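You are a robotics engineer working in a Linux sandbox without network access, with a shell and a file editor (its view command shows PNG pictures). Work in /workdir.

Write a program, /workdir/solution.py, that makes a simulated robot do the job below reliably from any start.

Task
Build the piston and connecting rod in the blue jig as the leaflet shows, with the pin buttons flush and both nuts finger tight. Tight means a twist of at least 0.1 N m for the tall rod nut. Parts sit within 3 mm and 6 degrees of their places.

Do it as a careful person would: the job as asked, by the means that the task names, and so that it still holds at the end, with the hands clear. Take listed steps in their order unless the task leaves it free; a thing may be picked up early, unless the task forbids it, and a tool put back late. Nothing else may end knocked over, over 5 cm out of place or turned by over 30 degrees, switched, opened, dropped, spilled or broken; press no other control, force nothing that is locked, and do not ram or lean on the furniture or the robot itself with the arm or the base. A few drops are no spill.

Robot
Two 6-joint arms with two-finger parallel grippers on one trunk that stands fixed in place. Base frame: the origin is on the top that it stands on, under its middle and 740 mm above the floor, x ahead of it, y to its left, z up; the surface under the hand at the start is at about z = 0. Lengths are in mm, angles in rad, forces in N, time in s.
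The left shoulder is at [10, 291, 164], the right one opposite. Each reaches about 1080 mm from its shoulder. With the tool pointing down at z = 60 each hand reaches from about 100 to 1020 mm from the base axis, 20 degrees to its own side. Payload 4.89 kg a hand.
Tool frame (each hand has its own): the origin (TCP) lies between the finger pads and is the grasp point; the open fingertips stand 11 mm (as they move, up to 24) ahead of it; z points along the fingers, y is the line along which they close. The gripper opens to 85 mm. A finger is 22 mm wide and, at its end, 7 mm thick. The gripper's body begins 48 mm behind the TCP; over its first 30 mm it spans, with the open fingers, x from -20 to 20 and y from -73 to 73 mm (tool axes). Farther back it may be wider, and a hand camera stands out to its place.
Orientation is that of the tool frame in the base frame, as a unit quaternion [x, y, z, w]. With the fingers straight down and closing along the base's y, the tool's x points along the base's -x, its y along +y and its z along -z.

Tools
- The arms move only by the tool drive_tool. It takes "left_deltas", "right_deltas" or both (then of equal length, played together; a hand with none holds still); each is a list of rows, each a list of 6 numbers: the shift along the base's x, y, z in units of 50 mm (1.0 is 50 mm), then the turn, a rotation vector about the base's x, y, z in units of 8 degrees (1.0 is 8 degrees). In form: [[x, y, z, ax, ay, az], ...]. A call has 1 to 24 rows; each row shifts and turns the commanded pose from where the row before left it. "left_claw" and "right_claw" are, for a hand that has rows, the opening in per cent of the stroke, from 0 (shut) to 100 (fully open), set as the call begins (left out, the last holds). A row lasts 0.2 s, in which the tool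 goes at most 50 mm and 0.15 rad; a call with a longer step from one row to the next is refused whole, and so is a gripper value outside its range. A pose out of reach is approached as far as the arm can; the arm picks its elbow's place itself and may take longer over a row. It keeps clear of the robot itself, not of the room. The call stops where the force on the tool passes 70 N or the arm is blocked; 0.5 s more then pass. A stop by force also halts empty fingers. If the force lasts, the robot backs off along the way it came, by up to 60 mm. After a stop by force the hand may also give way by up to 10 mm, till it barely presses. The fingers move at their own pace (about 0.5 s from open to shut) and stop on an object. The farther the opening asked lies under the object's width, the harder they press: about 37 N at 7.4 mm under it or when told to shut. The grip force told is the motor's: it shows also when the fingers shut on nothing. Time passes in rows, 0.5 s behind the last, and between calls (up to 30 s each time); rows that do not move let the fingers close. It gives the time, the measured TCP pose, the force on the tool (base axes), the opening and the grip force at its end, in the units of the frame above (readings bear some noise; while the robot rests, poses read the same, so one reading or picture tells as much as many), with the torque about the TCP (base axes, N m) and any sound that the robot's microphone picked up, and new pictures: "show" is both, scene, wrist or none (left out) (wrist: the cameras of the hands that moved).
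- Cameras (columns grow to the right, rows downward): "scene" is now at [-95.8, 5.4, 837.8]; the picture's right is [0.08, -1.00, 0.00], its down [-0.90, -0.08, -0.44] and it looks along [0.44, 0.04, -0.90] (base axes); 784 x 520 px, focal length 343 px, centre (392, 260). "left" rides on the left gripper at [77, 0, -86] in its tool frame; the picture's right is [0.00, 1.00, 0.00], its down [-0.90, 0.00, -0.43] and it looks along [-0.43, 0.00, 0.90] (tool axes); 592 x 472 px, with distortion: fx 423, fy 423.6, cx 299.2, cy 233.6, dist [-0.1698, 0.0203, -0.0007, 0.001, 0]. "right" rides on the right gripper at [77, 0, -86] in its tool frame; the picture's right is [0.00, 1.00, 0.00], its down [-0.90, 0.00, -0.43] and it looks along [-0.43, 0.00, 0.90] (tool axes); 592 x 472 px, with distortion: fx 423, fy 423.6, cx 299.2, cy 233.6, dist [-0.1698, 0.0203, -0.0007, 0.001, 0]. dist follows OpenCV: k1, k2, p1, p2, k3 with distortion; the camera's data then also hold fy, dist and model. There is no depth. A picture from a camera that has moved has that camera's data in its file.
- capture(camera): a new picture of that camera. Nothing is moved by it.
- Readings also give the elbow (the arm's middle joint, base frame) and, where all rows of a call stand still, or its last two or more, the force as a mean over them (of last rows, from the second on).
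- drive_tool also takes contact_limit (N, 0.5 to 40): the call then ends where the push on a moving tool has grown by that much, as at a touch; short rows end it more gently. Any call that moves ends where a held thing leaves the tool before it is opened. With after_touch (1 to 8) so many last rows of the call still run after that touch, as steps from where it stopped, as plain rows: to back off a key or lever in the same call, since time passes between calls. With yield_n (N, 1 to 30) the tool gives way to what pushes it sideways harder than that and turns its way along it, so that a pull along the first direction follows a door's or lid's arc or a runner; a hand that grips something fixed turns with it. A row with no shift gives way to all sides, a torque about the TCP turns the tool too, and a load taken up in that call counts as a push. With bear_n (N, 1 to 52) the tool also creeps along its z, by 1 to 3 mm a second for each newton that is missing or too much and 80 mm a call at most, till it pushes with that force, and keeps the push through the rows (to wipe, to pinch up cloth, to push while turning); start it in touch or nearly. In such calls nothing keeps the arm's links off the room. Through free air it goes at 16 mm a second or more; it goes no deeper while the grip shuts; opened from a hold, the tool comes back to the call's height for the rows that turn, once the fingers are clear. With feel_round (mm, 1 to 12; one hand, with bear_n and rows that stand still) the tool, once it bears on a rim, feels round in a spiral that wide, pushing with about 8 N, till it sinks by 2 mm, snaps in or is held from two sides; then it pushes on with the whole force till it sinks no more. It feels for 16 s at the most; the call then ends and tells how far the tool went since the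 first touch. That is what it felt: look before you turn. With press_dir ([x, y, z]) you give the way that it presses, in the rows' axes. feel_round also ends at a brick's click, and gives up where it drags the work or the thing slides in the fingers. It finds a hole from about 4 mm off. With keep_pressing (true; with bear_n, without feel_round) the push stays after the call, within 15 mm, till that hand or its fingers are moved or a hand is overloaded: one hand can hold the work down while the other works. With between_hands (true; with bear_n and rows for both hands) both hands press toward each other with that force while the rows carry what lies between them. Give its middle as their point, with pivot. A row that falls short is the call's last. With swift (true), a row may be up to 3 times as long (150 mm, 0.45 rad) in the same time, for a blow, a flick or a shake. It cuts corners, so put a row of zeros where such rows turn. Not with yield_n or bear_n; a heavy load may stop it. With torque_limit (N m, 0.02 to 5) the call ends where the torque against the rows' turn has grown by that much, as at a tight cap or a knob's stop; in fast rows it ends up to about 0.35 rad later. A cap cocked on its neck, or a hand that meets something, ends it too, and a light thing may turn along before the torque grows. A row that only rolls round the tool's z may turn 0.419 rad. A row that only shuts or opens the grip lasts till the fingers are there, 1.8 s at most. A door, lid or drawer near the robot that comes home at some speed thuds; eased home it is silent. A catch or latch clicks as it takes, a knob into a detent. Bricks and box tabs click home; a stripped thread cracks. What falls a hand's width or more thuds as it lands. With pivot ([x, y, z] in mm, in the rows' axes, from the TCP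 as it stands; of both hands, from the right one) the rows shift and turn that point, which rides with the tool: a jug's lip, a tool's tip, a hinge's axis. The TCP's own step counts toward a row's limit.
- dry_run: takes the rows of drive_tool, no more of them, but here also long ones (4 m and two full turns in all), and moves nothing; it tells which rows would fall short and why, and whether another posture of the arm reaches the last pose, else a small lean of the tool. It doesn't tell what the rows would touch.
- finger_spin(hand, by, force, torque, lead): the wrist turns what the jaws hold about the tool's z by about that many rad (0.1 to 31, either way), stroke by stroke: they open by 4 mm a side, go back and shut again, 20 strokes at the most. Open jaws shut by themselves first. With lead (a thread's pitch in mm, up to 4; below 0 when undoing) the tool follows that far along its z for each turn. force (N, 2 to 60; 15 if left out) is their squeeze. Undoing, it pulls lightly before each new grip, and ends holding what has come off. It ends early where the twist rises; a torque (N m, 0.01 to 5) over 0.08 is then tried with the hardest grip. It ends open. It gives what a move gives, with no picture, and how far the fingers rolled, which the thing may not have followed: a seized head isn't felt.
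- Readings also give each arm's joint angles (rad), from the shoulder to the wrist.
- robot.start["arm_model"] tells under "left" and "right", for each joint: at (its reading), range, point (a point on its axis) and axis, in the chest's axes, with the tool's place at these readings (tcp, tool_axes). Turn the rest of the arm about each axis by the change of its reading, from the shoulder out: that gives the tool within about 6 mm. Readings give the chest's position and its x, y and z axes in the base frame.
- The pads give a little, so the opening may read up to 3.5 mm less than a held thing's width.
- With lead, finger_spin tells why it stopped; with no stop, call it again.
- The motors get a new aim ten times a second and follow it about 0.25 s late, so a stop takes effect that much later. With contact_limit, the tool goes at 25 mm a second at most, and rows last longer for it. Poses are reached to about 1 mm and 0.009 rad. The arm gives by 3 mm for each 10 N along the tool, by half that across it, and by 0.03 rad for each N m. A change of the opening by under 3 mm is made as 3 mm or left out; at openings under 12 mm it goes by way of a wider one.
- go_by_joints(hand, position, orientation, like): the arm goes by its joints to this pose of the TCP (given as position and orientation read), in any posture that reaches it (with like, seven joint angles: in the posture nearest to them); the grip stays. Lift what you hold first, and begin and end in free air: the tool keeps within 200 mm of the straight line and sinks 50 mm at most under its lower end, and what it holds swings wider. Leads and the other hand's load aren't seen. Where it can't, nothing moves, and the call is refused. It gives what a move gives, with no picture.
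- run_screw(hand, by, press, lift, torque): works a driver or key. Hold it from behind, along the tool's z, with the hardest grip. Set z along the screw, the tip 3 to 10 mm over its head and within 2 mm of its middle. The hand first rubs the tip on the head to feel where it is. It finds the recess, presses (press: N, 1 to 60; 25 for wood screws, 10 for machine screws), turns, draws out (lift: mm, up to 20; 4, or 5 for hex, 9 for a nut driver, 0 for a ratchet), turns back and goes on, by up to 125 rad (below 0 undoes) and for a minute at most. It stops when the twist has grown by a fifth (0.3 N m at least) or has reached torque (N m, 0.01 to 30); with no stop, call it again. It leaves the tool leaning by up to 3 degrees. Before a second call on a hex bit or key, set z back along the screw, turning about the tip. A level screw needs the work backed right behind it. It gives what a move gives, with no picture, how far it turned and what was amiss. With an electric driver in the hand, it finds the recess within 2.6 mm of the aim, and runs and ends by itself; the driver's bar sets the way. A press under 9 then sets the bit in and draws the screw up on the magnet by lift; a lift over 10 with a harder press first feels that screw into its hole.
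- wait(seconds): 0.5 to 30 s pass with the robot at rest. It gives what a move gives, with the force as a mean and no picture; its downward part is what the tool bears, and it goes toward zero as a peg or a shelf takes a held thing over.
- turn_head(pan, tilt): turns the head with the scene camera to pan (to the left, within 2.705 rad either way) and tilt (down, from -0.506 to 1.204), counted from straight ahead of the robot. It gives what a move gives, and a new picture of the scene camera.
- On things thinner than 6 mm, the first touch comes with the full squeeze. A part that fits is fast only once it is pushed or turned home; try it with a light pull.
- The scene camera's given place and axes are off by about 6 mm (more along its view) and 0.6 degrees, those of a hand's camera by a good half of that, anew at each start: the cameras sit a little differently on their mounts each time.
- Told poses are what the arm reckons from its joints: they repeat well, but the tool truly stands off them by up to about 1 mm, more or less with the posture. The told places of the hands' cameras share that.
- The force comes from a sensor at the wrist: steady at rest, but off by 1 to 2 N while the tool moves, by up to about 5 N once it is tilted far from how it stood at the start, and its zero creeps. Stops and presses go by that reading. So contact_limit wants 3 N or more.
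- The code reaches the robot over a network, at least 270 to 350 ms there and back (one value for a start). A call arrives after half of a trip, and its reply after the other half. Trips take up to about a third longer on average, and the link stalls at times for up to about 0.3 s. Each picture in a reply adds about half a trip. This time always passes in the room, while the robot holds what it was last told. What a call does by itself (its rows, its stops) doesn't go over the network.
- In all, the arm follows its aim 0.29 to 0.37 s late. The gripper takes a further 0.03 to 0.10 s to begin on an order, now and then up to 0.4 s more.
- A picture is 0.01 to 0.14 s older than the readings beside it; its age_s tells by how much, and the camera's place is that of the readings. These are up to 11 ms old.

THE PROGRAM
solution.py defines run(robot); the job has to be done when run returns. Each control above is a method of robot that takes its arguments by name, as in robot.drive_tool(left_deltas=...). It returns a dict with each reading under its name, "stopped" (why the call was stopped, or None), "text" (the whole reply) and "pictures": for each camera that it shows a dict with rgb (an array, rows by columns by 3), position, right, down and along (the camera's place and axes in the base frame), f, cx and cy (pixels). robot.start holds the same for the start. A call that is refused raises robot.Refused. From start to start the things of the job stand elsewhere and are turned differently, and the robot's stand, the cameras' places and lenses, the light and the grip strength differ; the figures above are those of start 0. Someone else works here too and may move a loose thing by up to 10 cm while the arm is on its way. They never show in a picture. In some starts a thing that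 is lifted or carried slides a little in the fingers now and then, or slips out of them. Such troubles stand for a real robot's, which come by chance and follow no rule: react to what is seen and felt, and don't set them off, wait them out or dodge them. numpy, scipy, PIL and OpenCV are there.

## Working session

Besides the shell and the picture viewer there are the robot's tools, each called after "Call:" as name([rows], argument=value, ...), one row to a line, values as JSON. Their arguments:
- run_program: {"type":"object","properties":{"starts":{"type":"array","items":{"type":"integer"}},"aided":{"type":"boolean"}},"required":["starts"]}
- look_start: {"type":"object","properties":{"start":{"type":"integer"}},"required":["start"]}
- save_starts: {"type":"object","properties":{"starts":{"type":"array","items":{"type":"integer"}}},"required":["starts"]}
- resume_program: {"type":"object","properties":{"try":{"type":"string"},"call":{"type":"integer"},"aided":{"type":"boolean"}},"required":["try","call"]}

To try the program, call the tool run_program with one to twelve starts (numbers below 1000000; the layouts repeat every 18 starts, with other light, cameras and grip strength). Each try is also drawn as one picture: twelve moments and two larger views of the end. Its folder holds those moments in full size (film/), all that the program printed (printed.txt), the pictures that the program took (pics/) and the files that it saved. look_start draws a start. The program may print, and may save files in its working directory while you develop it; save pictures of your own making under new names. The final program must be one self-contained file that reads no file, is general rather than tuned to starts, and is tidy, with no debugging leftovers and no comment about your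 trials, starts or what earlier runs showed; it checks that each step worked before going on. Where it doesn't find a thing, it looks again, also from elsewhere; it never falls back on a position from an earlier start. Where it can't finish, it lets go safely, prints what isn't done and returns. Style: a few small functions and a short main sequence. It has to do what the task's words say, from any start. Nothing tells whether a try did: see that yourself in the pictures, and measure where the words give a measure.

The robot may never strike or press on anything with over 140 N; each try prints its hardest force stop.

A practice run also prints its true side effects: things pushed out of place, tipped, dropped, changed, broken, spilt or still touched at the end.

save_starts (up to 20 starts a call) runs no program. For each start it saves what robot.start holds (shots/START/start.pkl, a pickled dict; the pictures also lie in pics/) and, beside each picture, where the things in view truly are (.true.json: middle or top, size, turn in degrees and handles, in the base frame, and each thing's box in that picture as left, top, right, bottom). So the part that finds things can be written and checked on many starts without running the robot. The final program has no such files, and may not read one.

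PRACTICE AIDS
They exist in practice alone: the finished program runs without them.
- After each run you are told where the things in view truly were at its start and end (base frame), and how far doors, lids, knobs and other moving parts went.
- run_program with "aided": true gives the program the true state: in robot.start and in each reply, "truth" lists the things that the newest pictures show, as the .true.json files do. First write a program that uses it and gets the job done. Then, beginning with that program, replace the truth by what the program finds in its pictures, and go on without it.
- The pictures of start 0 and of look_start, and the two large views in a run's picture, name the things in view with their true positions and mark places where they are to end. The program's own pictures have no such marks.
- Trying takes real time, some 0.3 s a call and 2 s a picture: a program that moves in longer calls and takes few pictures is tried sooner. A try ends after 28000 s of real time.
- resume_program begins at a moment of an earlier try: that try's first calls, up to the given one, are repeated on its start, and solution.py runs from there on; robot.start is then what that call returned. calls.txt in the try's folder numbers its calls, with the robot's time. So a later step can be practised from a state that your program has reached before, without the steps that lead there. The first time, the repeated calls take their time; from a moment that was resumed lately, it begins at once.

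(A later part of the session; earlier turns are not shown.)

```bash
cd /workdir; wc -l src/*.py
```

```text
   174 src/10_geometry.py
   127 src/20_models.py
   184 src/25_robot.py
   163 src/30_vision.py
   249 src/35_search.py
   251 src/40_arms.py
   128 src/50_find.py
    60 src/55_seats.py
   224 src/60_plan.py
   574 src/70_job.py
    47 src/90_main.py
   111 src/dev.py
  2292 total
```

```bash
cd /workdir; cat src/70_job.py
```

```text
# ---------------------------------------------------------------- taking and putting

PECKS = [(0, 0)] + arc(1.5, 90, 390, 6) + arc(3, 90, 360, 4)
# How far short of its goal a part may stop, and how far beyond it is fed, where these are not 5 and 15.
LEEWAYS = {"piston": (2.2, 15), "nut": (2.2, 15), "pin": (5, 8), "button": (2.2, 1)}


def confirm(cell, name, view):
    """Fits a part anew in a close view, by way of its holder if it is in one. Raises a setback if it is gone."""
    for thing in ([KEPT[name][0]] if name in cell.kept else []) + [name]:
        shape, pose = cell.shape(thing), cell.things[thing]
        cover = cell.solid(without=[thing] + cell.parts_in(thing))
        if len(outline(view, shape.at(pose), cover)[0]) < 25:
            continue
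        spread = (0.7, 0.7, 0.2, 0.01, 0.01, 1.5) if thing in cell.kept else (3, 3, 0.3, 0.01, 0.01, 6)
        pose, quality = refit(shape, pose, [view], spread, cover, level_pivot(shape, pose), LEVEL, 5)
        note("confirm", thing, inv(cell.things[thing]) @ pose, quality)  # dev
        if quality < 0.33:
            cell.forget(thing)
            raise Setback(f"the {thing} is not where it was")
        cell.place(thing, pose)


def post_of(cell, name):
    """The board in whose post a button still sits, else None."""
    if kind_of(name) == "button":
        board, seat = KEPT[name]
        return board if apart(cell.last_seen[board] @ seat, cell.things[name])[0] < 10 else None


def draw_out(cell, arm, board):
    """Draws the held button out of its post, with a wiggle if the light board is seen to come along."""
    name, start, shape, drawn = arm.holds, arm.aim, cell.shape(board), 0
    for wiggle in (0, 4):
        was, stem = cell.last_seen[board], arm.aim @ inv(arm.grip) @ shift(y=11)
        about = frame(stem[:3, 3], was[:3, :3])
        arm.glide([about @ shift(0, (drawn - 18) * k / 12, -0.5 * (not wiggle)) @ turn("z", wiggle * np.sin(k * np.pi / 3))
                   @ inv(about) @ arm.aim for k in range(13)], contact_limit=20)
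        cover = cell.solid(without=[board] + cell.parts_in(board))
        cell.place(board, refit(shape, was, [cell.look(arm)], FLAT, cover, level_pivot(shape, was), LEVEL, 20)[0])
        drawn = -(inv(cell.things[board] @ KEPT[name][1]) @ arm.pose @ inv(arm.grip))[1, 3]
        note("draw out", drawn, inv(was) @ cell.things[board], arm.reading[arm.side + "_force"])  # dev
        if drawn > 14:
            return
    arm.move([start], 4, contact_limit=20)
    arm.holds, arm.exit = None, start @ shift(z=-HOVER)
    cell.kept.append(name)
    cell.forget(board)
    raise Setback(f"the {name} sticks in its post")


def take(cell, name, goals, arms, least=0.3):
    """Picks a part up so that it can go to one of the goals. Gives the arm, or None if there is no such grasp."""
    board = post_of(cell, name)
    way_out = frame(18 * cell.last_seen[board][:3, :3] @ OUT if board else 15 * UP)
    for arm, grasp, goal in islice(plans(cell, name, goals, arms, least), 100):
        tool, end = cell.things[name] @ grasp.pose, goal.pose @ grasp.pose
        free = way_out @ tool
        then = [tool, free, raised(free, 280), frame(goal.way) @ end, end]
        if travel(cell, arm, tool @ shift(z=-HOVER), grasp.opening, then):
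            break
    else:
        return None
    note("take", name, arm.side, grasp.pose, grasp.opening, grasp.cost, tilts([cell.things[name], goal.pose], [grasp], 180).ravel())  # dev
    arm.exit = arm.aim
    confirm(cell, name, cell.look(arm))
    tool = cell.things[name] @ grasp.pose
    cell.foiled.append(tool)
    if name not in cell.kept and cell.room(arm, None, [name]).clearance(tool, grasp.width) < least - 1.3:
        raise Setback(f"the {name} lies too tightly for this grasp")
    cell.forget(name)
    arm.settle(tool @ shift(z=-HOVER))
    if not arm.glide([tool], 5, contact_limit=9):
        arm.settle(tool)
    if apart(arm.pose, tool)[0] > 2.5:
        raise Setback(f"the fingers are held up on their way to the {name}")
    arm.set_jaws(0)
    if abs(arm.width - grasp.width) > 2.4:
        arm.set_jaws(grasp.opening)
        raise Setback(f"the fingers missed the {name}")
    arm.holds, arm.grip, arm.span, arm.exit = name, grasp.pose, arm.width, None
    cell.foiled.clear()
    if board:
        draw_out(cell, arm, board)
    else:
        arm.move([way_out @ tool], 4, contact_limit=20)
    return arm


def check_hold(cell, arm):
    """Raises a setback if the part has left the fingers."""
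    if arm.holds is not None and arm.width < 5:
        name, arm.holds = arm.holds, None
        cell.last_seen[name] = shift(*arm.pose[:2, 3])
        raise Setback(f"the {name} slipped out of the fingers")


def grip_seen(cell, arm, view):
    """The grip on the held part as the hand's own camera shows it, for the part may have slid.

    The picture tells little along the line of sight, so there the slide is taken to be downward."""
    shape, held, pivot = shape_of(arm.holds), view.tool @ inv(arm.grip), arm.grip @ shift(z=18)
    here, lower = (refit(shape, shift(z=-drop) @ held, [view], (1.5, 0.2, 1.5, 0.7, 3, 0.7), cell.solid(), pivot,
                         view.tool[:3, [0, 2]].T, 6) for drop in (0, 10))
    pose, quality = lower if lower[1] > here[1] + 0.07 else here
    was, now = apply(held, middle(shape)), apply(pose, middle(shape))
    sight, weights = unit(now - view.eye), np.array([4, 4, 0.04])
    depth = (was - now) * weights @ sight / (sight * weights @ sight + (arm.width / 60) ** 4)
    note("in hand", arm.holds, step_between(held @ pivot, pose @ pivot), "->", now + depth * sight - was, quality)  # dev
    return inv(frame(depth * sight) @ pose) @ view.tool if quality > 0.25 else arm.grip


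def sighted(cell, view, guides, held=Shape()):
    """The shift from where the guides are known to be to where this view has them."""
    if not guides:
        return np.eye(4)
    error, quality = refit(cell.solid(guides), np.eye(4), [view], (1.5, 1.5, 0.3, 0.01, 0.01, 2.5),
                           cell.solid(without=guides) + held, frame(cell.things[guides[0]][:3, 3]), LEVEL, 3)
    note("sighted", guides[0], inv(cell.things[guides[0]]) @ error @ cell.things[guides[0]], quality)  # dev
    return error if quality > 0.25 else np.eye(4)


def inspect(cell, arm, name, goal):
    """Notes where a part that was just let go is seen, provided that it is seen near its goal."""
    view, shape = cell.look(arm), shape_of(name)
    view.pose = inv(sighted(cell, view, goal.guides, shape.at(goal.pose))) @ view.pose
    pose, quality = fit(shape, goal.pose, [view], (1, 1, 1, 2, 2, 2), cell.solid(), pivot=frame(middle(shape)))
    note("inspect", name, inv(goal.pose) @ pose, quality, evidence(shape, pose, [view], cell.solid()))  # dev
    if quality > 0.3:
        cell.place(name, pose)


def feed(arm, end, way):
    """Feeds the held part against `way` till it stops, and a little to each side where that is short of the end.

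    The longer this takes, the more it lets pass: on a lead-in, the part slides the rest by itself."""
    side, (short, beyond) = unit(np.cross(way, (0.01, 0.02, 1))), LEEWAYS.get(kind_of(arm.holds), (5, 15))
    for count, aside in enumerate(np.array(PECKS) @ (side, np.cross(side, way))):
        start = frame(aside + way * ((arm.aim - end)[:3, 3] @ way)) @ end
        arm.glide([start, frame(aside - beyond * way) @ end], 2 + 2 * way[2], contact_limit=7)
        note("feed", arm.holds, aside, (arm.pose - end)[:3, 3] @ way, arm.reading[arm.side + "_force"], bore(arm.reading))  # dev
        if (arm.pose - end)[:3, 3] @ way < max(short, 2.2 + 0.3 * count) or arm.width < 5:
            return True
        arm.glide([frame(3 * way) @ arm.aim])
    return False


def insert(cell, arm, goal):
    """Lines the held part up by sight and brings it to its goal. Tells whether it got there."""
    for _ in range(2):
        check_hold(cell, arm)
        view = cell.look(arm)
        arm.grip = grip_seen(cell, arm, view)
        if putting_cost(cell.room(arm, None), goal, arm.grip, arm.width, -1.5) == np.inf:
            note("slid too far", [cell.room(arm, s).clearance(goal.pose @ arm.grip @ shift(z=-z), arm.width) for s in (None, FAR_ASIDE) for z in (0, 40)])  # dev
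            return False
        end = sighted(cell, view, goal.guides, shape_of(arm.holds).at(view.tool @ inv(arm.grip))) @ goal.pose @ arm.grip
        end = disturbed(cell, end, unit(goal.way), goal)  # dev
        arm.exit = frame(goal.way) @ end
        arm.settle(arm.exit)
        if not goal.guides:
            arm.glide([shift(z=-10) @ end], 4, contact_limit=7)
        if not goal.guides or feed(arm, end, unit(goal.way)):
            check_hold(cell, arm)
            return True
        arm.back_off()
    note("does not go in")  # dev
    return False


def approach(cell, arm, goals):
    """Carries the held part to where it sets out for one of the goals. Gives that goal, or None."""
    for goal in islice(placings(cell, arm, goals), 10):
        end = goal.pose @ arm.grip
        if max(apart(arm.aim, frame(goal.way) @ end)) < 8 or travel(cell, arm, frame(goal.way) @ end, then=retreat(end)):
            return goal


def let_go(cell, arm, place):
    name, arm.holds, arm.exit = arm.holds, None, arm.aim @ shift(z=-HOVER)
    cell.last_seen[name] = place
    arm.set_jaws(arm.width + SPARE)
    arm.back_off()


def put(cell, arm, goal):
    """Brings the held part from where it sets out to its goal and lets it go. Tells whether it did."""
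    name = arm.holds
    if goal is None or not insert(cell, arm, goal):
        return False
    let_go(cell, arm, goal.pose)
    if goal.guides == ["piston"]:
        cell.place(name, frame(-6 * unit(goal.way)) @ goal.pose)
    elif goal.guides:
        inspect(cell, arm, name, goal)
    return True


def let_down(cell, arm):
    """Lowers the held part onto a free spot until it touches, however it hangs in the jaws, and lets it go."""
    size = norm(np.ptp(shape_of(arm.holds).triangles, axis=(0, 1)))
    for (spot, _), yaw in product(free_spots(cell, arm.holds), (0, 90, 270)):
        low = spot @ shift(z=tip_reach(0) + 3) @ turn("z", yaw) @ DOWN
        if travel(cell, arm, shift(z=size + 10) @ low, then=[low]):
            arm.glide([low], 5, contact_limit=5)
            return let_go(cell, arm, spot)
    raise Setback(f"there is nowhere to put the {arm.holds}")


def set_aside(cell, arm, goals=None):
    """Sets the held part down where it can well be taken anew."""
    cell.other(arm).back_off()
    goals = goals or spare_goals(cell, arm.holds)
    if not any(put(cell, arm, approach(cell, arm, goals)) for _ in range(2)):
        let_down(cell, arm)


def recover(cell):
    """Notes what has slipped, loosens empty jaws and takes the hands out of tight places."""
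    for arm in cell.arms:
        with suppress(Setback):
            check_hold(cell, arm)
        if arm.holds is None and arm.opening == 0:
            arm.set_jaws(arm.width + 4)
        arm.back_off()
        if arm.fault([raised(arm.aim, 250)]):
            arm.glide([frame(15 * unit((330, 0, 200) - arm.aim[:3, 3])) @ arm.aim], 4, contact_limit=7)


def empty_hands(cell):
    recover(cell)
    for arm in cell.arms:
        if arm.holds is not None:
            set_aside(cell, arm)


def know(cell, name):
    """Finds a part again if its place is not known."""
    if name in cell.things or cell.holder(name):
        return
    if name in cell.kept:
        find(cell, KEPT[name][0], [])
    else:
        haunts = [cell.last_seen[name]] + [goal_of(cell, name).pose] * (name not in IN_THE_BORE)
        if name in KEPT:
            haunts.append(cell.last_seen[KEPT[name][0]] @ KEPT[name][1])
        find(cell, name, [], haunts)


def is_seated(cell, name):
    if name in cell.things and name not in cell.built and sits_at(name, cell.things[name], goal_of(cell, name)):
        cell.place(name, goal_of(cell, name).pose)
        cell.built.append(name)
    return name in cell.built


def slide_out(cell, name):
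    """Draws a loose part out of a nook with one fingertip. Tells whether there was a way to."""
    def tightness(arm, hook):
        cost, way = rooms[arm][0].crowding(retreat(hook.pose), hook.opening), line(hook.pose, frame(hook.slide) @ hook.pose, 10)
        return cost + rooms[arm][1].crowding(way + retreat(way[-1]), hook.opening) if cost < np.inf else cost

    was, centre = cell.things[name], middle(shape_of(name))
    rooms = {arm: (cell.room(arm), cell.room(arm, without=[name])) for arm in cell.free_arms()}
    options = ((cost + cell.chance.uniform(0, 15), arm, hook) for arm in rooms for cost, hook in hooks(rooms[arm][1], name, was))
    for _, arm, hook in islice(cheapest(options, tightness), 30):
        if travel(cell, arm, hook.pose @ shift(z=-HOVER), hook.opening, [hook.pose, frame(hook.slide) @ hook.pose]):
            break
    else:
        return False
    note("slide out", name, arm.side, hook.pose, hook.opening, hook.sink, hook.slide, _)  # dev
    arm.exit = arm.aim
    confirm(cell, name, cell.look(arm))
    tool = frame(apply(cell.things[name] - was, centre)) @ hook.pose
    cell.place(name, frame(hook.slide) @ was)
    cell.forget(name)
    arm.settle(tool @ shift(z=-HOVER))
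    if not arm.glide([tool], 5, contact_limit=7):
        arm.settle(tool)
        arm.glide([shift(z=-hook.sink) @ tool], 1, contact_limit=4)
        arm.glide([frame(hook.slide) @ arm.aim], 3, contact_limit=12)
        arm.glide([frame(4 * UP - 2 * unit(hook.slide)) @ arm.aim])
    arm.exit = arm.aim @ shift(z=-HOVER)
    arm.back_off()
    cell.foiled.clear()
    return True


def rearrange(cell, name):
    """Moves a part that cannot be taken straight to its seat to where it can be taken better."""
    goals = spare_goals(cell, name)
    for least in (0.3, 0.3, -1.5):
        if least < 0 and name not in cell.kept and slide_out(cell, name):
            return
        arm = take(cell, name, goals, cell.free_arms(), least)
        if arm is not None:
            return set_aside(cell, arm, goals)
        empty_hands(cell)
    cell.foiled.clear()
    cell.forget(KEPT[name][0] if name in cell.kept else name)
    raise Setback(f"the {name} cannot be taken")


def bring(cell, name):
    """Carries a part to where it sets out for its seat, and stays there. Gives the arm and the goal.

    Where that cannot be done, it makes it easier for the next attempt and raises a setback."""
    arms, goals = seating_arms(cell, name), [goal_of(cell, name)]
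    arm = cell.holder(name) or take(cell, name, goals, arms)
    goal = approach(cell, arm, goals) if arm in arms else None
    if goal is not None:
        arm.busy = True
        return arm, goal
    if arm is None:
        rearrange(cell, name)
    else:
        set_aside(cell, arm)
    raise Setback(f"the {name} could not be brought to its seat")


def seat(cell, arm, goal):
    """Puts the held part into its seat, or else aside. Tells whether it is seated."""
    name = arm.holds
    if not put(cell, arm, goal):
        set_aside(cell, arm)
    return is_seated(cell, name)


def install(cell, name):
    know(cell, name)
    return is_seated(cell, name) or seat(cell, *bring(cell, name))


# ---------------------------------------------------------------- pin and buttons

# Ways to push at the bore: the jaws' opening, how far the hand is set off sideways and how far it reaches in.
TO_THE_RIM, INTO_THE_BORE = (6, (0,), 0), (22, (-14.7, 14.7), 5.5)
FLUSH, OVERSHOOT = 26.5, 1.3


def mouth(cell, side):
    """The pose of a button that sits flush on this side."""
    return cell.things["jig"] @ turn("z", 90 + 90 * side) @ shift(0, -FLUSH, PIN_LEVEL)


def pushing_poses(opening, offsets, sink):
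    """Yields a cost and the tool's pose at the bore's mouth, with the corners of the tips about `sink` inside."""
    for tilt, lean, flip, offset in product((15, 22, 30, 45), (0, -25, 25), (0, 180), offsets):
        corner = turn("y", lean) @ turn("x", 2 * tilt) @ shift(z=-sink) @ turn("x", -tilt) @ shift(offset, 0, -1)
        tool = corner @ turn("z", 90) @ DOWN @ shift(11, 0, -tip_reach(opening)) @ turn("z", flip)
        yield abs(tilt - 30) + abs(lean) + flip / 4, tool


def press(cell, side, manner):
    """Pushes at what is in the bore on one side, with both fingertips or with the corner of one. The hand stays."""
    def tool(style, gap):
        return mouth(cell, side) @ shift(y=-gap) @ style

    def tightness(style):
        return 4 * room.crowding([tool(style, gap) for gap in (34, 15, -2)], manner[0], 1)

    arm = arm_beside(cell, side)
    room = cell.room(arm, without=IN_THE_BORE + ("piston",))
    for _, style in cheapest(pushing_poses(*manner), tightness):
        if travel(cell, arm, tool(style, 34), manner[0], [tool(style, 0)]):
            break
    else:
        raise Setback(f"the {arm.side} hand cannot reach the bore")
    arm.exit, arm.busy = tool(style, 34), True
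    arm.settle(arm.exit)
    for force in (7, 12, 18):
        arm.glide([tool(style, -3)], 2, contact_limit=force)
        proud = (inv(mouth(cell, side)) @ (tool(style, 0) - arm.pose))[1, 3]
        note("press", side, manner[2], style, proud, arm.reading[arm.side + "_force"], arm.reading["stopped"] is not None, bore(arm.reading))  # dev
        if proud < force / 3.5 + 3 * (manner is TO_THE_RIM and cell.other(arm).busy):
            return arm
    raise Setback("something stands out of the bore")


def fit_pin(cell):
    if not install(cell, "pin"):
        return False
    press(cell, -1, INTO_THE_BORE).back_off()
    cell.place("pin", cell.things["jig"] @ shift(z=PIN_LEVEL))
    return True


def has_button(cell, side, face):
    """Whether the hand on this side sees brass, from where it is or else from beside the jig."""
    arm = arm_beside(cell, side)
    arm.set_jaws(40)
    cell.place(BUTTONS[side], face)
    seen = shows_brass(cell.look(arm), face) or any(
        shows_brass(view, face) for view in look_at(cell, face[:3, 3], 200, heading(face[:, 1]), 35))
    if not seen:
        cell.forget(BUTTONS[side])
        note("BUTTON LOST", side)  # dev
    return seen


def push_pin_over(cell, side):
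    """Has the hand on this side push the pin up to the bore's other mouth, and stay against it.

    It pushes at its button if that is in, and else with that button's stem, held beside the pin's hole."""
    if BUTTONS[side] in cell.built:
        return press(cell, side, INTO_THE_BORE)
    know(cell, BUTTONS[side])
    arm, goal = bring(cell, BUTTONS[side])
    if not insert(cell, arm, goal._replace(pose=frame(4 * cell.things["jig"][:3, 0]) @ goal.pose)):
        set_aside(cell, arm)
        raise Setback("the pin cannot be pushed over")
    return arm


def fit_button(cell, side):
    """A button tips out when it is let go unless its stem is well inside the pin, so the pin is pushed to meet it."""
    know(cell, BUTTONS[side])
    arm, goal = bring(cell, BUTTONS[side])
    helper = push_pin_over(cell, -side)
    if not seat(cell, arm, goal):
        return False
    helper.back_off()
    return has_button(cell, side, goal.pose)


def fit_buttons(cell):
    """Fits the buttons that are missing and presses both flush.

    The first hand sinks its button a little too far, which the second makes good once the first has left."""
    if not all(name in cell.built or fit_button(cell, side) for side, name in BUTTONS.items()):
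        return False
    first, second = (press(cell, side, TO_THE_RIM) for side in BUTTONS)
    first.back_off()
    second.glide([frame(OVERSHOOT * mouth(cell, 1)[:3, 1]) @ second.pose], contact_limit=7)
    note("centred", bore(second.reading))  # dev
    second.back_off()
    return all([has_button(cell, side, mouth(cell, side)) for side in BUTTONS])


# ---------------------------------------------------------------- big end

def square_up(cell):
    """Pinches the gauge and the shells' flanges into line with the rod. Tells whether they are."""
    big_end, length = cell.things["jig"] @ shift(z=SPLIT_LEVEL), 26
    tools = ((effort(arm, big_end[:3, 3]) + abs(tilt), arm,
              big_end @ turn("z", yaw) @ turn("y", tilt) @ DOWN @ shift(z=20 - tip_reach(length)))
             for arm, yaw, tilt in product(cell.arms, (0, 180), (0, -15, 15, -30, 30)))
    for _, arm, tool in cheapest(tools, lambda arm, tool: cell.room(arm).crowding(retreat(tool), 56)):
        if travel(cell, arm, tool @ shift(z=-60), 56, [tool]):
            break
    else:
        raise Setback("no hand can reach the big end")
    tool = sighted(cell, cell.look(arm), ["jig"] + cell.built) @ tool
    arm.exit = tool @ shift(z=-60)
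    arm.settle(arm.exit)
    arm.move([tool], 5, contact_limit=9)
    arm.settle(tool)
    arm.set_jaws(0)
    in_line = abs(arm.width - length) < 2.4
    note("square up", arm.side, tool, arm.width, arm.reading[arm.side + "_force"])  # dev
    arm.set_jaws(length + SPARE)
    arm.back_off()
    return in_line


def fit_cap(cell):
    """The cap lands on the upper shell's flange if that lies off the middle, so that is put right after a failure."""
    if install(cell, "cap"):
        return True
    square_up(cell)
    return False


# ---------------------------------------------------------------- nuts

NUT_SEAT, TIP_LEVEL, NUT_OPENING, STROKE = 171.7, 181.6, 17, 240
AIMED_TWIST, LEAST_TWIST = 0.145, 0.115


def over(stud, yaw, level=TIP_LEVEL):
    """The tool's pose over a stud, with the fingertips at this level."""
    return frame((*stud[:2, 3], level), stud[:3, :3]) @ turn("z", yaw) @ DOWN @ shift(z=-tip_reach(13))


def roll(arm, stud, opening, start, end, levels, pace, **limits):
    """Sets the jaws and rolls the hand about the stud, with the tips at one level before, two on the way, one after."""
    way = np.linspace((start, levels[1]), (end, levels[2]), 2 + int(abs(end - start) / pace))
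    steps = [(start, levels[0])] * 2 + list(way) + [(end, levels[3])]
    return arm.drive([over(stud, *step) for step in steps], opening, **limits)


def nut_height(cell, name, view, stud):
    """How far a nut stands over its seat."""
    seat = frame((*stud[:2, 3], NUT_SEAT))
    pose, quality = max((fit(SHAPES["nut"], seat @ shift(z=z) @ turn("z", yaw), [view], (0.3, 0.3, 1.5, 0.3, 0.3, 8),
                             cell.solid(without=[name])) for z, yaw in product((0, 2.5, 5, 7.5), (0, 20, 40))),
                        key=lambda result: result[1])
    note("nut height", inv(seat) @ pose, quality)  # dev
    if quality < 0.3:
        cell.forget(name)
        raise Setback(f"the {name} is not on its stud")
    cell.place(name, pose)
    return pose[2, 3] - NUT_SEAT


def hand_over(cell, name, stud):
    """Brings a hand over a nut so that it can roll through a whole stroke. Gives the arm and its yaw."""
    def unease(arm, yaw):
        middle_roll = abs(posture_of(arm.side, over(stud, yaw - STROKE / 2))[5])
        sweep = [over(stud, yaw - angle, 200) for angle in range(0, STROKE + 1, 40)]
        return middle_roll + rooms[arm].crowding(sweep, 25, -50) if middle_roll < 50 else np.inf

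    rooms = {arm: cell.room(arm, without=[name]) for arm in cell.arms}
    starts = ((3 * effort(arm, stud[:3, 3]), arm, yaw) for arm in cell.arms for yaw in range(30, 360, 60))
    for _, arm, yaw in cheapest(starts, unease):
        if travel(cell, arm, over(stud, yaw, 222), 24, [over(stud, yaw - angle) for angle in (0, 120, 240)]):
            return arm, yaw
    raise Setback(f"no hand can turn the {name}")


def takes_twist(arm, slack):
    """Twists the held nut on in small steps till it is tight, or weak jaws have slipped round. Tells whether it is."""
    twists = [arm.twist - slack]
    while twists[-1] < AIMED_TWIST and len(twists) < 16:
        arm.drive([arm.aim @ turn("z", 4)], 0)
        twists.append(arm.twist - slack)
    note("twists", twists, arm.width, arm.reading[arm.side + "_grip_force"])  # dev
    arm.set_jaws(NUT_OPENING)
    return max(twists) > LEAST_TWIST


def turn_nut(arm, stud, yaw, height):
    """Turns a nut by a few strokes, which are short and slow near its seat. Tells whether that made it tight."""
    low, top, high = TIP_LEVEL, TIP_LEVEL + 0.8, TIP_LEVEL + 6
    arm.set_jaws(NUT_OPENING + 1)
    arm.move([over(stud, yaw, top)], 5, contact_limit=9)
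    for _ in range(4):
        slack, (angle, pace) = arm.twist, (STROKE, 22) if height > THREAD_PITCH else (STROKE / 2, 6.5)
        stopped = roll(arm, stud, 0, yaw, yaw - angle, (top, top, low, low), pace, torque_limit=0.08)
        note("stroke", height, arm.twist - slack, arm.width, (stopped or "")[:50], bore(arm.reading))  # dev
        if stopped or arm.twist - slack > 0.05:
            return takes_twist(arm, slack)
        if roll(arm, stud, NUT_OPENING, yaw - angle, yaw, (low, high, high, top), 22):
            break
        height -= THREAD_PITCH * angle / 360
    return False


def tighten(cell, name):
    """Turns a nut on for a while. Tells whether it is then tight, and is seen on its seat."""
    def sight():
        view = cell.look(arm)
        seen = sighted(cell, view, [part for part in goal.guides if part != name], cell.solid([name])) @ stud
        return seen, nut_height(cell, name, view, seen)

    goal = goal_of(cell, name)
    stud = goal.pose @ turn("z", -30)
    arm, yaw = hand_over(cell, name, stud)
    seen, height = sight()
    arm.exit = over(seen, yaw, 222)
    arm.settle(arm.exit)
    tight = turn_nut(arm, seen, yaw, height)
    arm.back_off()
    return tight and sight()[1] < 2


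def fit_nut(cell, name):
    """The strokes shake the buttons out bit by bit, so these are pressed back in between."""
    if install(cell, name) and tighten(cell, name):
        return True
    persist(cell, fit_buttons)
    return False
```

```bash
cd /workdir; cat src/50_find.py src/90_main.py
```

```text
# ---------------------------------------------------------------- getting to know the bench

INNER_STOPS, OUTER_STOPS = (np.array([(390, y, 0), (110, y, 0), (110, -y, 0), (390, -y, 0)], float) for y in (110, 330))
CERTAIN, SURE, FAINT, LIKELY = 0.55, 0.4, 0.28, 0.22


def around(place, span):
    return np.clip(place[:2] + np.array([[-span], [span]]), *BENCH)


def tour(cell, stops, arms=None):
    return [view for stop in stops for view in look_at(cell, stop, 430, arms=arms)]


def searches(cell, name):
    """Where to look for a thing next, and which part of the bench to search then: near its last place, then all."""
    if name in cell.last_seen:
        place = np.r_[np.clip(cell.last_seen[name][:2, 3], *BENCH), 0]
        yield [place], around(place, 140)
        yield [place + step for step in ((90, 90, 0), (-90, 90, 0), (-90, -90, 0), (90, -90, 0))], around(place, 260)
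    yield np.r_[OUTER_STOPS[:2], INNER_STOPS, OUTER_STOPS[2:]], BENCH
    yield [np.array([x, y, 0.0]) for x, y in ((560, -330), (250, -220), (-120, -150), (-120, 150), (250, 220), (560, 330))], BENCH


def look_closely(cell, name, pose, views, haunts):
    """Locates a thing anew about a pose, in close views, which it adds to the others."""
    shape = cell.shape(name)
    place, distance = apply(pose, middle(shape)), 200 + np.ptp(shape.triangles, axis=(0, 1)).max()
    close = [view for yaw in (-60, 60) for view in look_at(cell, place, distance, yaw, 20)]
    views += close
    haunts = [haunt for haunt in haunts if apart(haunt, pose)[0] < 25]
    pose, quality = locate(name, shape, close, cell.solid(), around(place, 20), haunts)
    note("closely", name, pose, quality)  # dev
    if name in FIXTURES:
        return pose, quality
    doubt = 0
    if quality < CERTAIN and len(close) > 1:
        other, merit = tumbled(shape, apply(pose, middle(shape)) if quality > LIKELY else place, close, cell.solid())
        note("tumbled", other, merit)  # dev
        pose, doubt = (other, 0.08) if merit > quality + 0.12 else (pose, 0)
    right_colour = kind_of(name) != "button" or any(shows_brass(view, pose) for view in close)
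    note("evidence", evidence(shape, pose, close, cell.solid()), right_colour)  # dev
    return pose, right_colour * evidence(shape, pose, close, cell.solid()) - doubt


def find(cell, name, views, haunts=()):
    """Finds a thing in the views or in new ones, which it adds to them. Unless it is certain, it looks closely."""
    shape = cell.shape(name)
    for stops, corners in chain([((), BENCH)] if views else [], searches(cell, name)):
        views += tour(cell, stops)
        refuted = []
        for _ in range(3):
            pose, quality = locate(name, shape, views, cell.solid(), corners, haunts, refuted)
            note("locate", name, pose, quality)  # dev
            if quality < LIKELY:
                break
            if quality < CERTAIN or len(stops):
                refuted.append(apply(pose, middle(shape)))
                pose, quality = look_closely(cell, name, pose, views, haunts)
            if quality > (SURE if name in FIXTURES else FAINT):
                return cell.place(name, pose)
    raise Unfinished(f"the {name} was not found")


def set_up(cell, arm, views):
    """Finds how an arm's camera sits and how the arm errs, so that it sees the jig at its place on z = 0."""
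    jig, new = cell.things["jig"], []
    for yaw, slant in ((-80, 30), (0, 10), (80, 30), (-150 * SIDES[arm.side], 20)):
        new += look_at(cell, jig[:3, 3] + (0, 0, 60), 360, yaw, slant, [arm])
    mount, seen = calibrate(new, jig) if len(new) > 1 else (None, None)
    if mount is None or abs(seen[2, 3]) > 3 or fit(SHAPES["jig"], seen, new, [0.01] * 6, reaches=(2,))[1] < SURE:
        raise Setback(f"the {arm.side} camera does not agree with the jig")
    if views:
        cell.place("jig", shift(z=-seen[2, 3]) @ seen)
    arm.mount, arm.bias = mount, frame(cell.things["jig"][:3, 3] - seen[:3, 3])
    arm.aim = arm.bias @ arm.aim
    note("set up", arm.side, seen, arm.bias[:3, 3])  # dev
    for view in views + new:
        view.pose, view.field = arm.bias @ view.told @ mount, None
    return views + new


def find_jig(cell, arm):
    """Finds the jig roughly, with one arm. Gives the views."""
    views = []
    for stops in (INNER_STOPS, INNER_STOPS * (1, 0, 1) + (60, 0, 0)):
        views += tour(cell, stops * (1, SIDES[arm.side], 1), [arm])
        pose, quality = locate("jig", SHAPES["jig"], views, cell.solid(["leaflet"]))
        note("jig", pose, quality)  # dev
        if quality > LIKELY:
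            cell.place("jig", pose)
            return views
    raise Unfinished("the jig was not found")


def leave_wall(cell):
    """Draws back a hand that stands beyond the leaflet, where the wall is."""
    limit = cell.things["leaflet"][0, 3] - 30
    for arm in cell.arms:
        high = raised(arm.aim, 350)
        if 0 < limit < high[0, 3]:
            arm.move([high, shift(limit - high[0, 3]) @ high])


def survey(cell):
    """Finds all things. The arm that is turned farther inward begins, as the rack may stand by a shoulder."""
    first, second = sorted(cell.arms, key=lambda arm: posture_of(arm.side, arm.aim)[0])
    for arm in cell.arms:
        arm.aim, arm.bias, arm.mount = inv(arm.bias) @ arm.aim, np.eye(4), np.eye(4)
    cell.things.clear()
    cell.place("leaflet", locate_leaflet(View(cell.robot.start["pictures"]["scene"])))
    leave_wall(cell)
    park(cell, second)
    views = set_up(cell, first, find_jig(cell, first))
    second.busy = True
    find(cell, "rack", views)
    second.busy = False
    views += set_up(cell, second, [])
    views += tour(cell, OUTER_STOPS * (1, SIDES[second.side], 1))
    cell.place("leaflet", fit_resting(SHAPES["leaflet"], cell.things["leaflet"], views, Shape(), False, 20)[0])
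    for name in ("bearing board", "pin board", "piston", "cap", "first nut", "second nut"):
        find(cell, name, views)
    jig = cell.things["jig"]
    if (inv(jig) @ cell.things["pin board"])[1, 3] > 0:
        cell.place("jig", jig @ turn("z", 180))
    return True


# ---------------------------------------------------------------- the job

def persist(cell, step, *parts):
    """Repeats a step until it tells that it is done."""
    trouble = "it would not come right"
    for _ in range(16):
        try:
            if step(cell, *parts):
                return
        except (Setback, cell.robot.Refused) as setback:
            trouble = setback
            note("SETBACK", setback)  # dev
            recover(cell)
    raise Unfinished(trouble)


def clear_hands(cell):
    """Sets down what is still held and parks both arms."""
    empty_hands(cell)
    for arm in sorted(cell.arms, key=lambda arm: -arm.aim[2, 3]):
        park(cell, arm)
    return True


def run(robot):
    cell = Cell(robot)
    steps = [("finding the things", survey), ("piston", install, "piston"), ("rod", install, "rod"),
             ("pin", fit_pin), ("pin buttons", fit_buttons),
             *((part, install, part) for part in ("lower shell", "gauge", "upper shell")), ("cap", fit_cap),
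             ("first nut", fit_nut, "first nut"), ("pressing the shaken buttons back", fit_buttons),
             ("second nut", fit_nut, "second nut"), ("centring the gauge", square_up),
             ("pressing the buttons flush", fit_buttons)]
    steps = resumed(cell, steps)  # dev
    try:
        while steps:
            checkpoint(cell, steps)  # dev
            persist(cell, *steps[0][1:])
            steps.pop(0)
    except Unfinished as reason:
        print(f"Stopped, as {reason}. Not done: {', '.join(step[0] for step in steps)}.")
        note("UNFINISHED", reason)  # dev
    try:
        persist(cell, clear_hands)
    except Unfinished:
        print("The hands could not be taken clear.")
```

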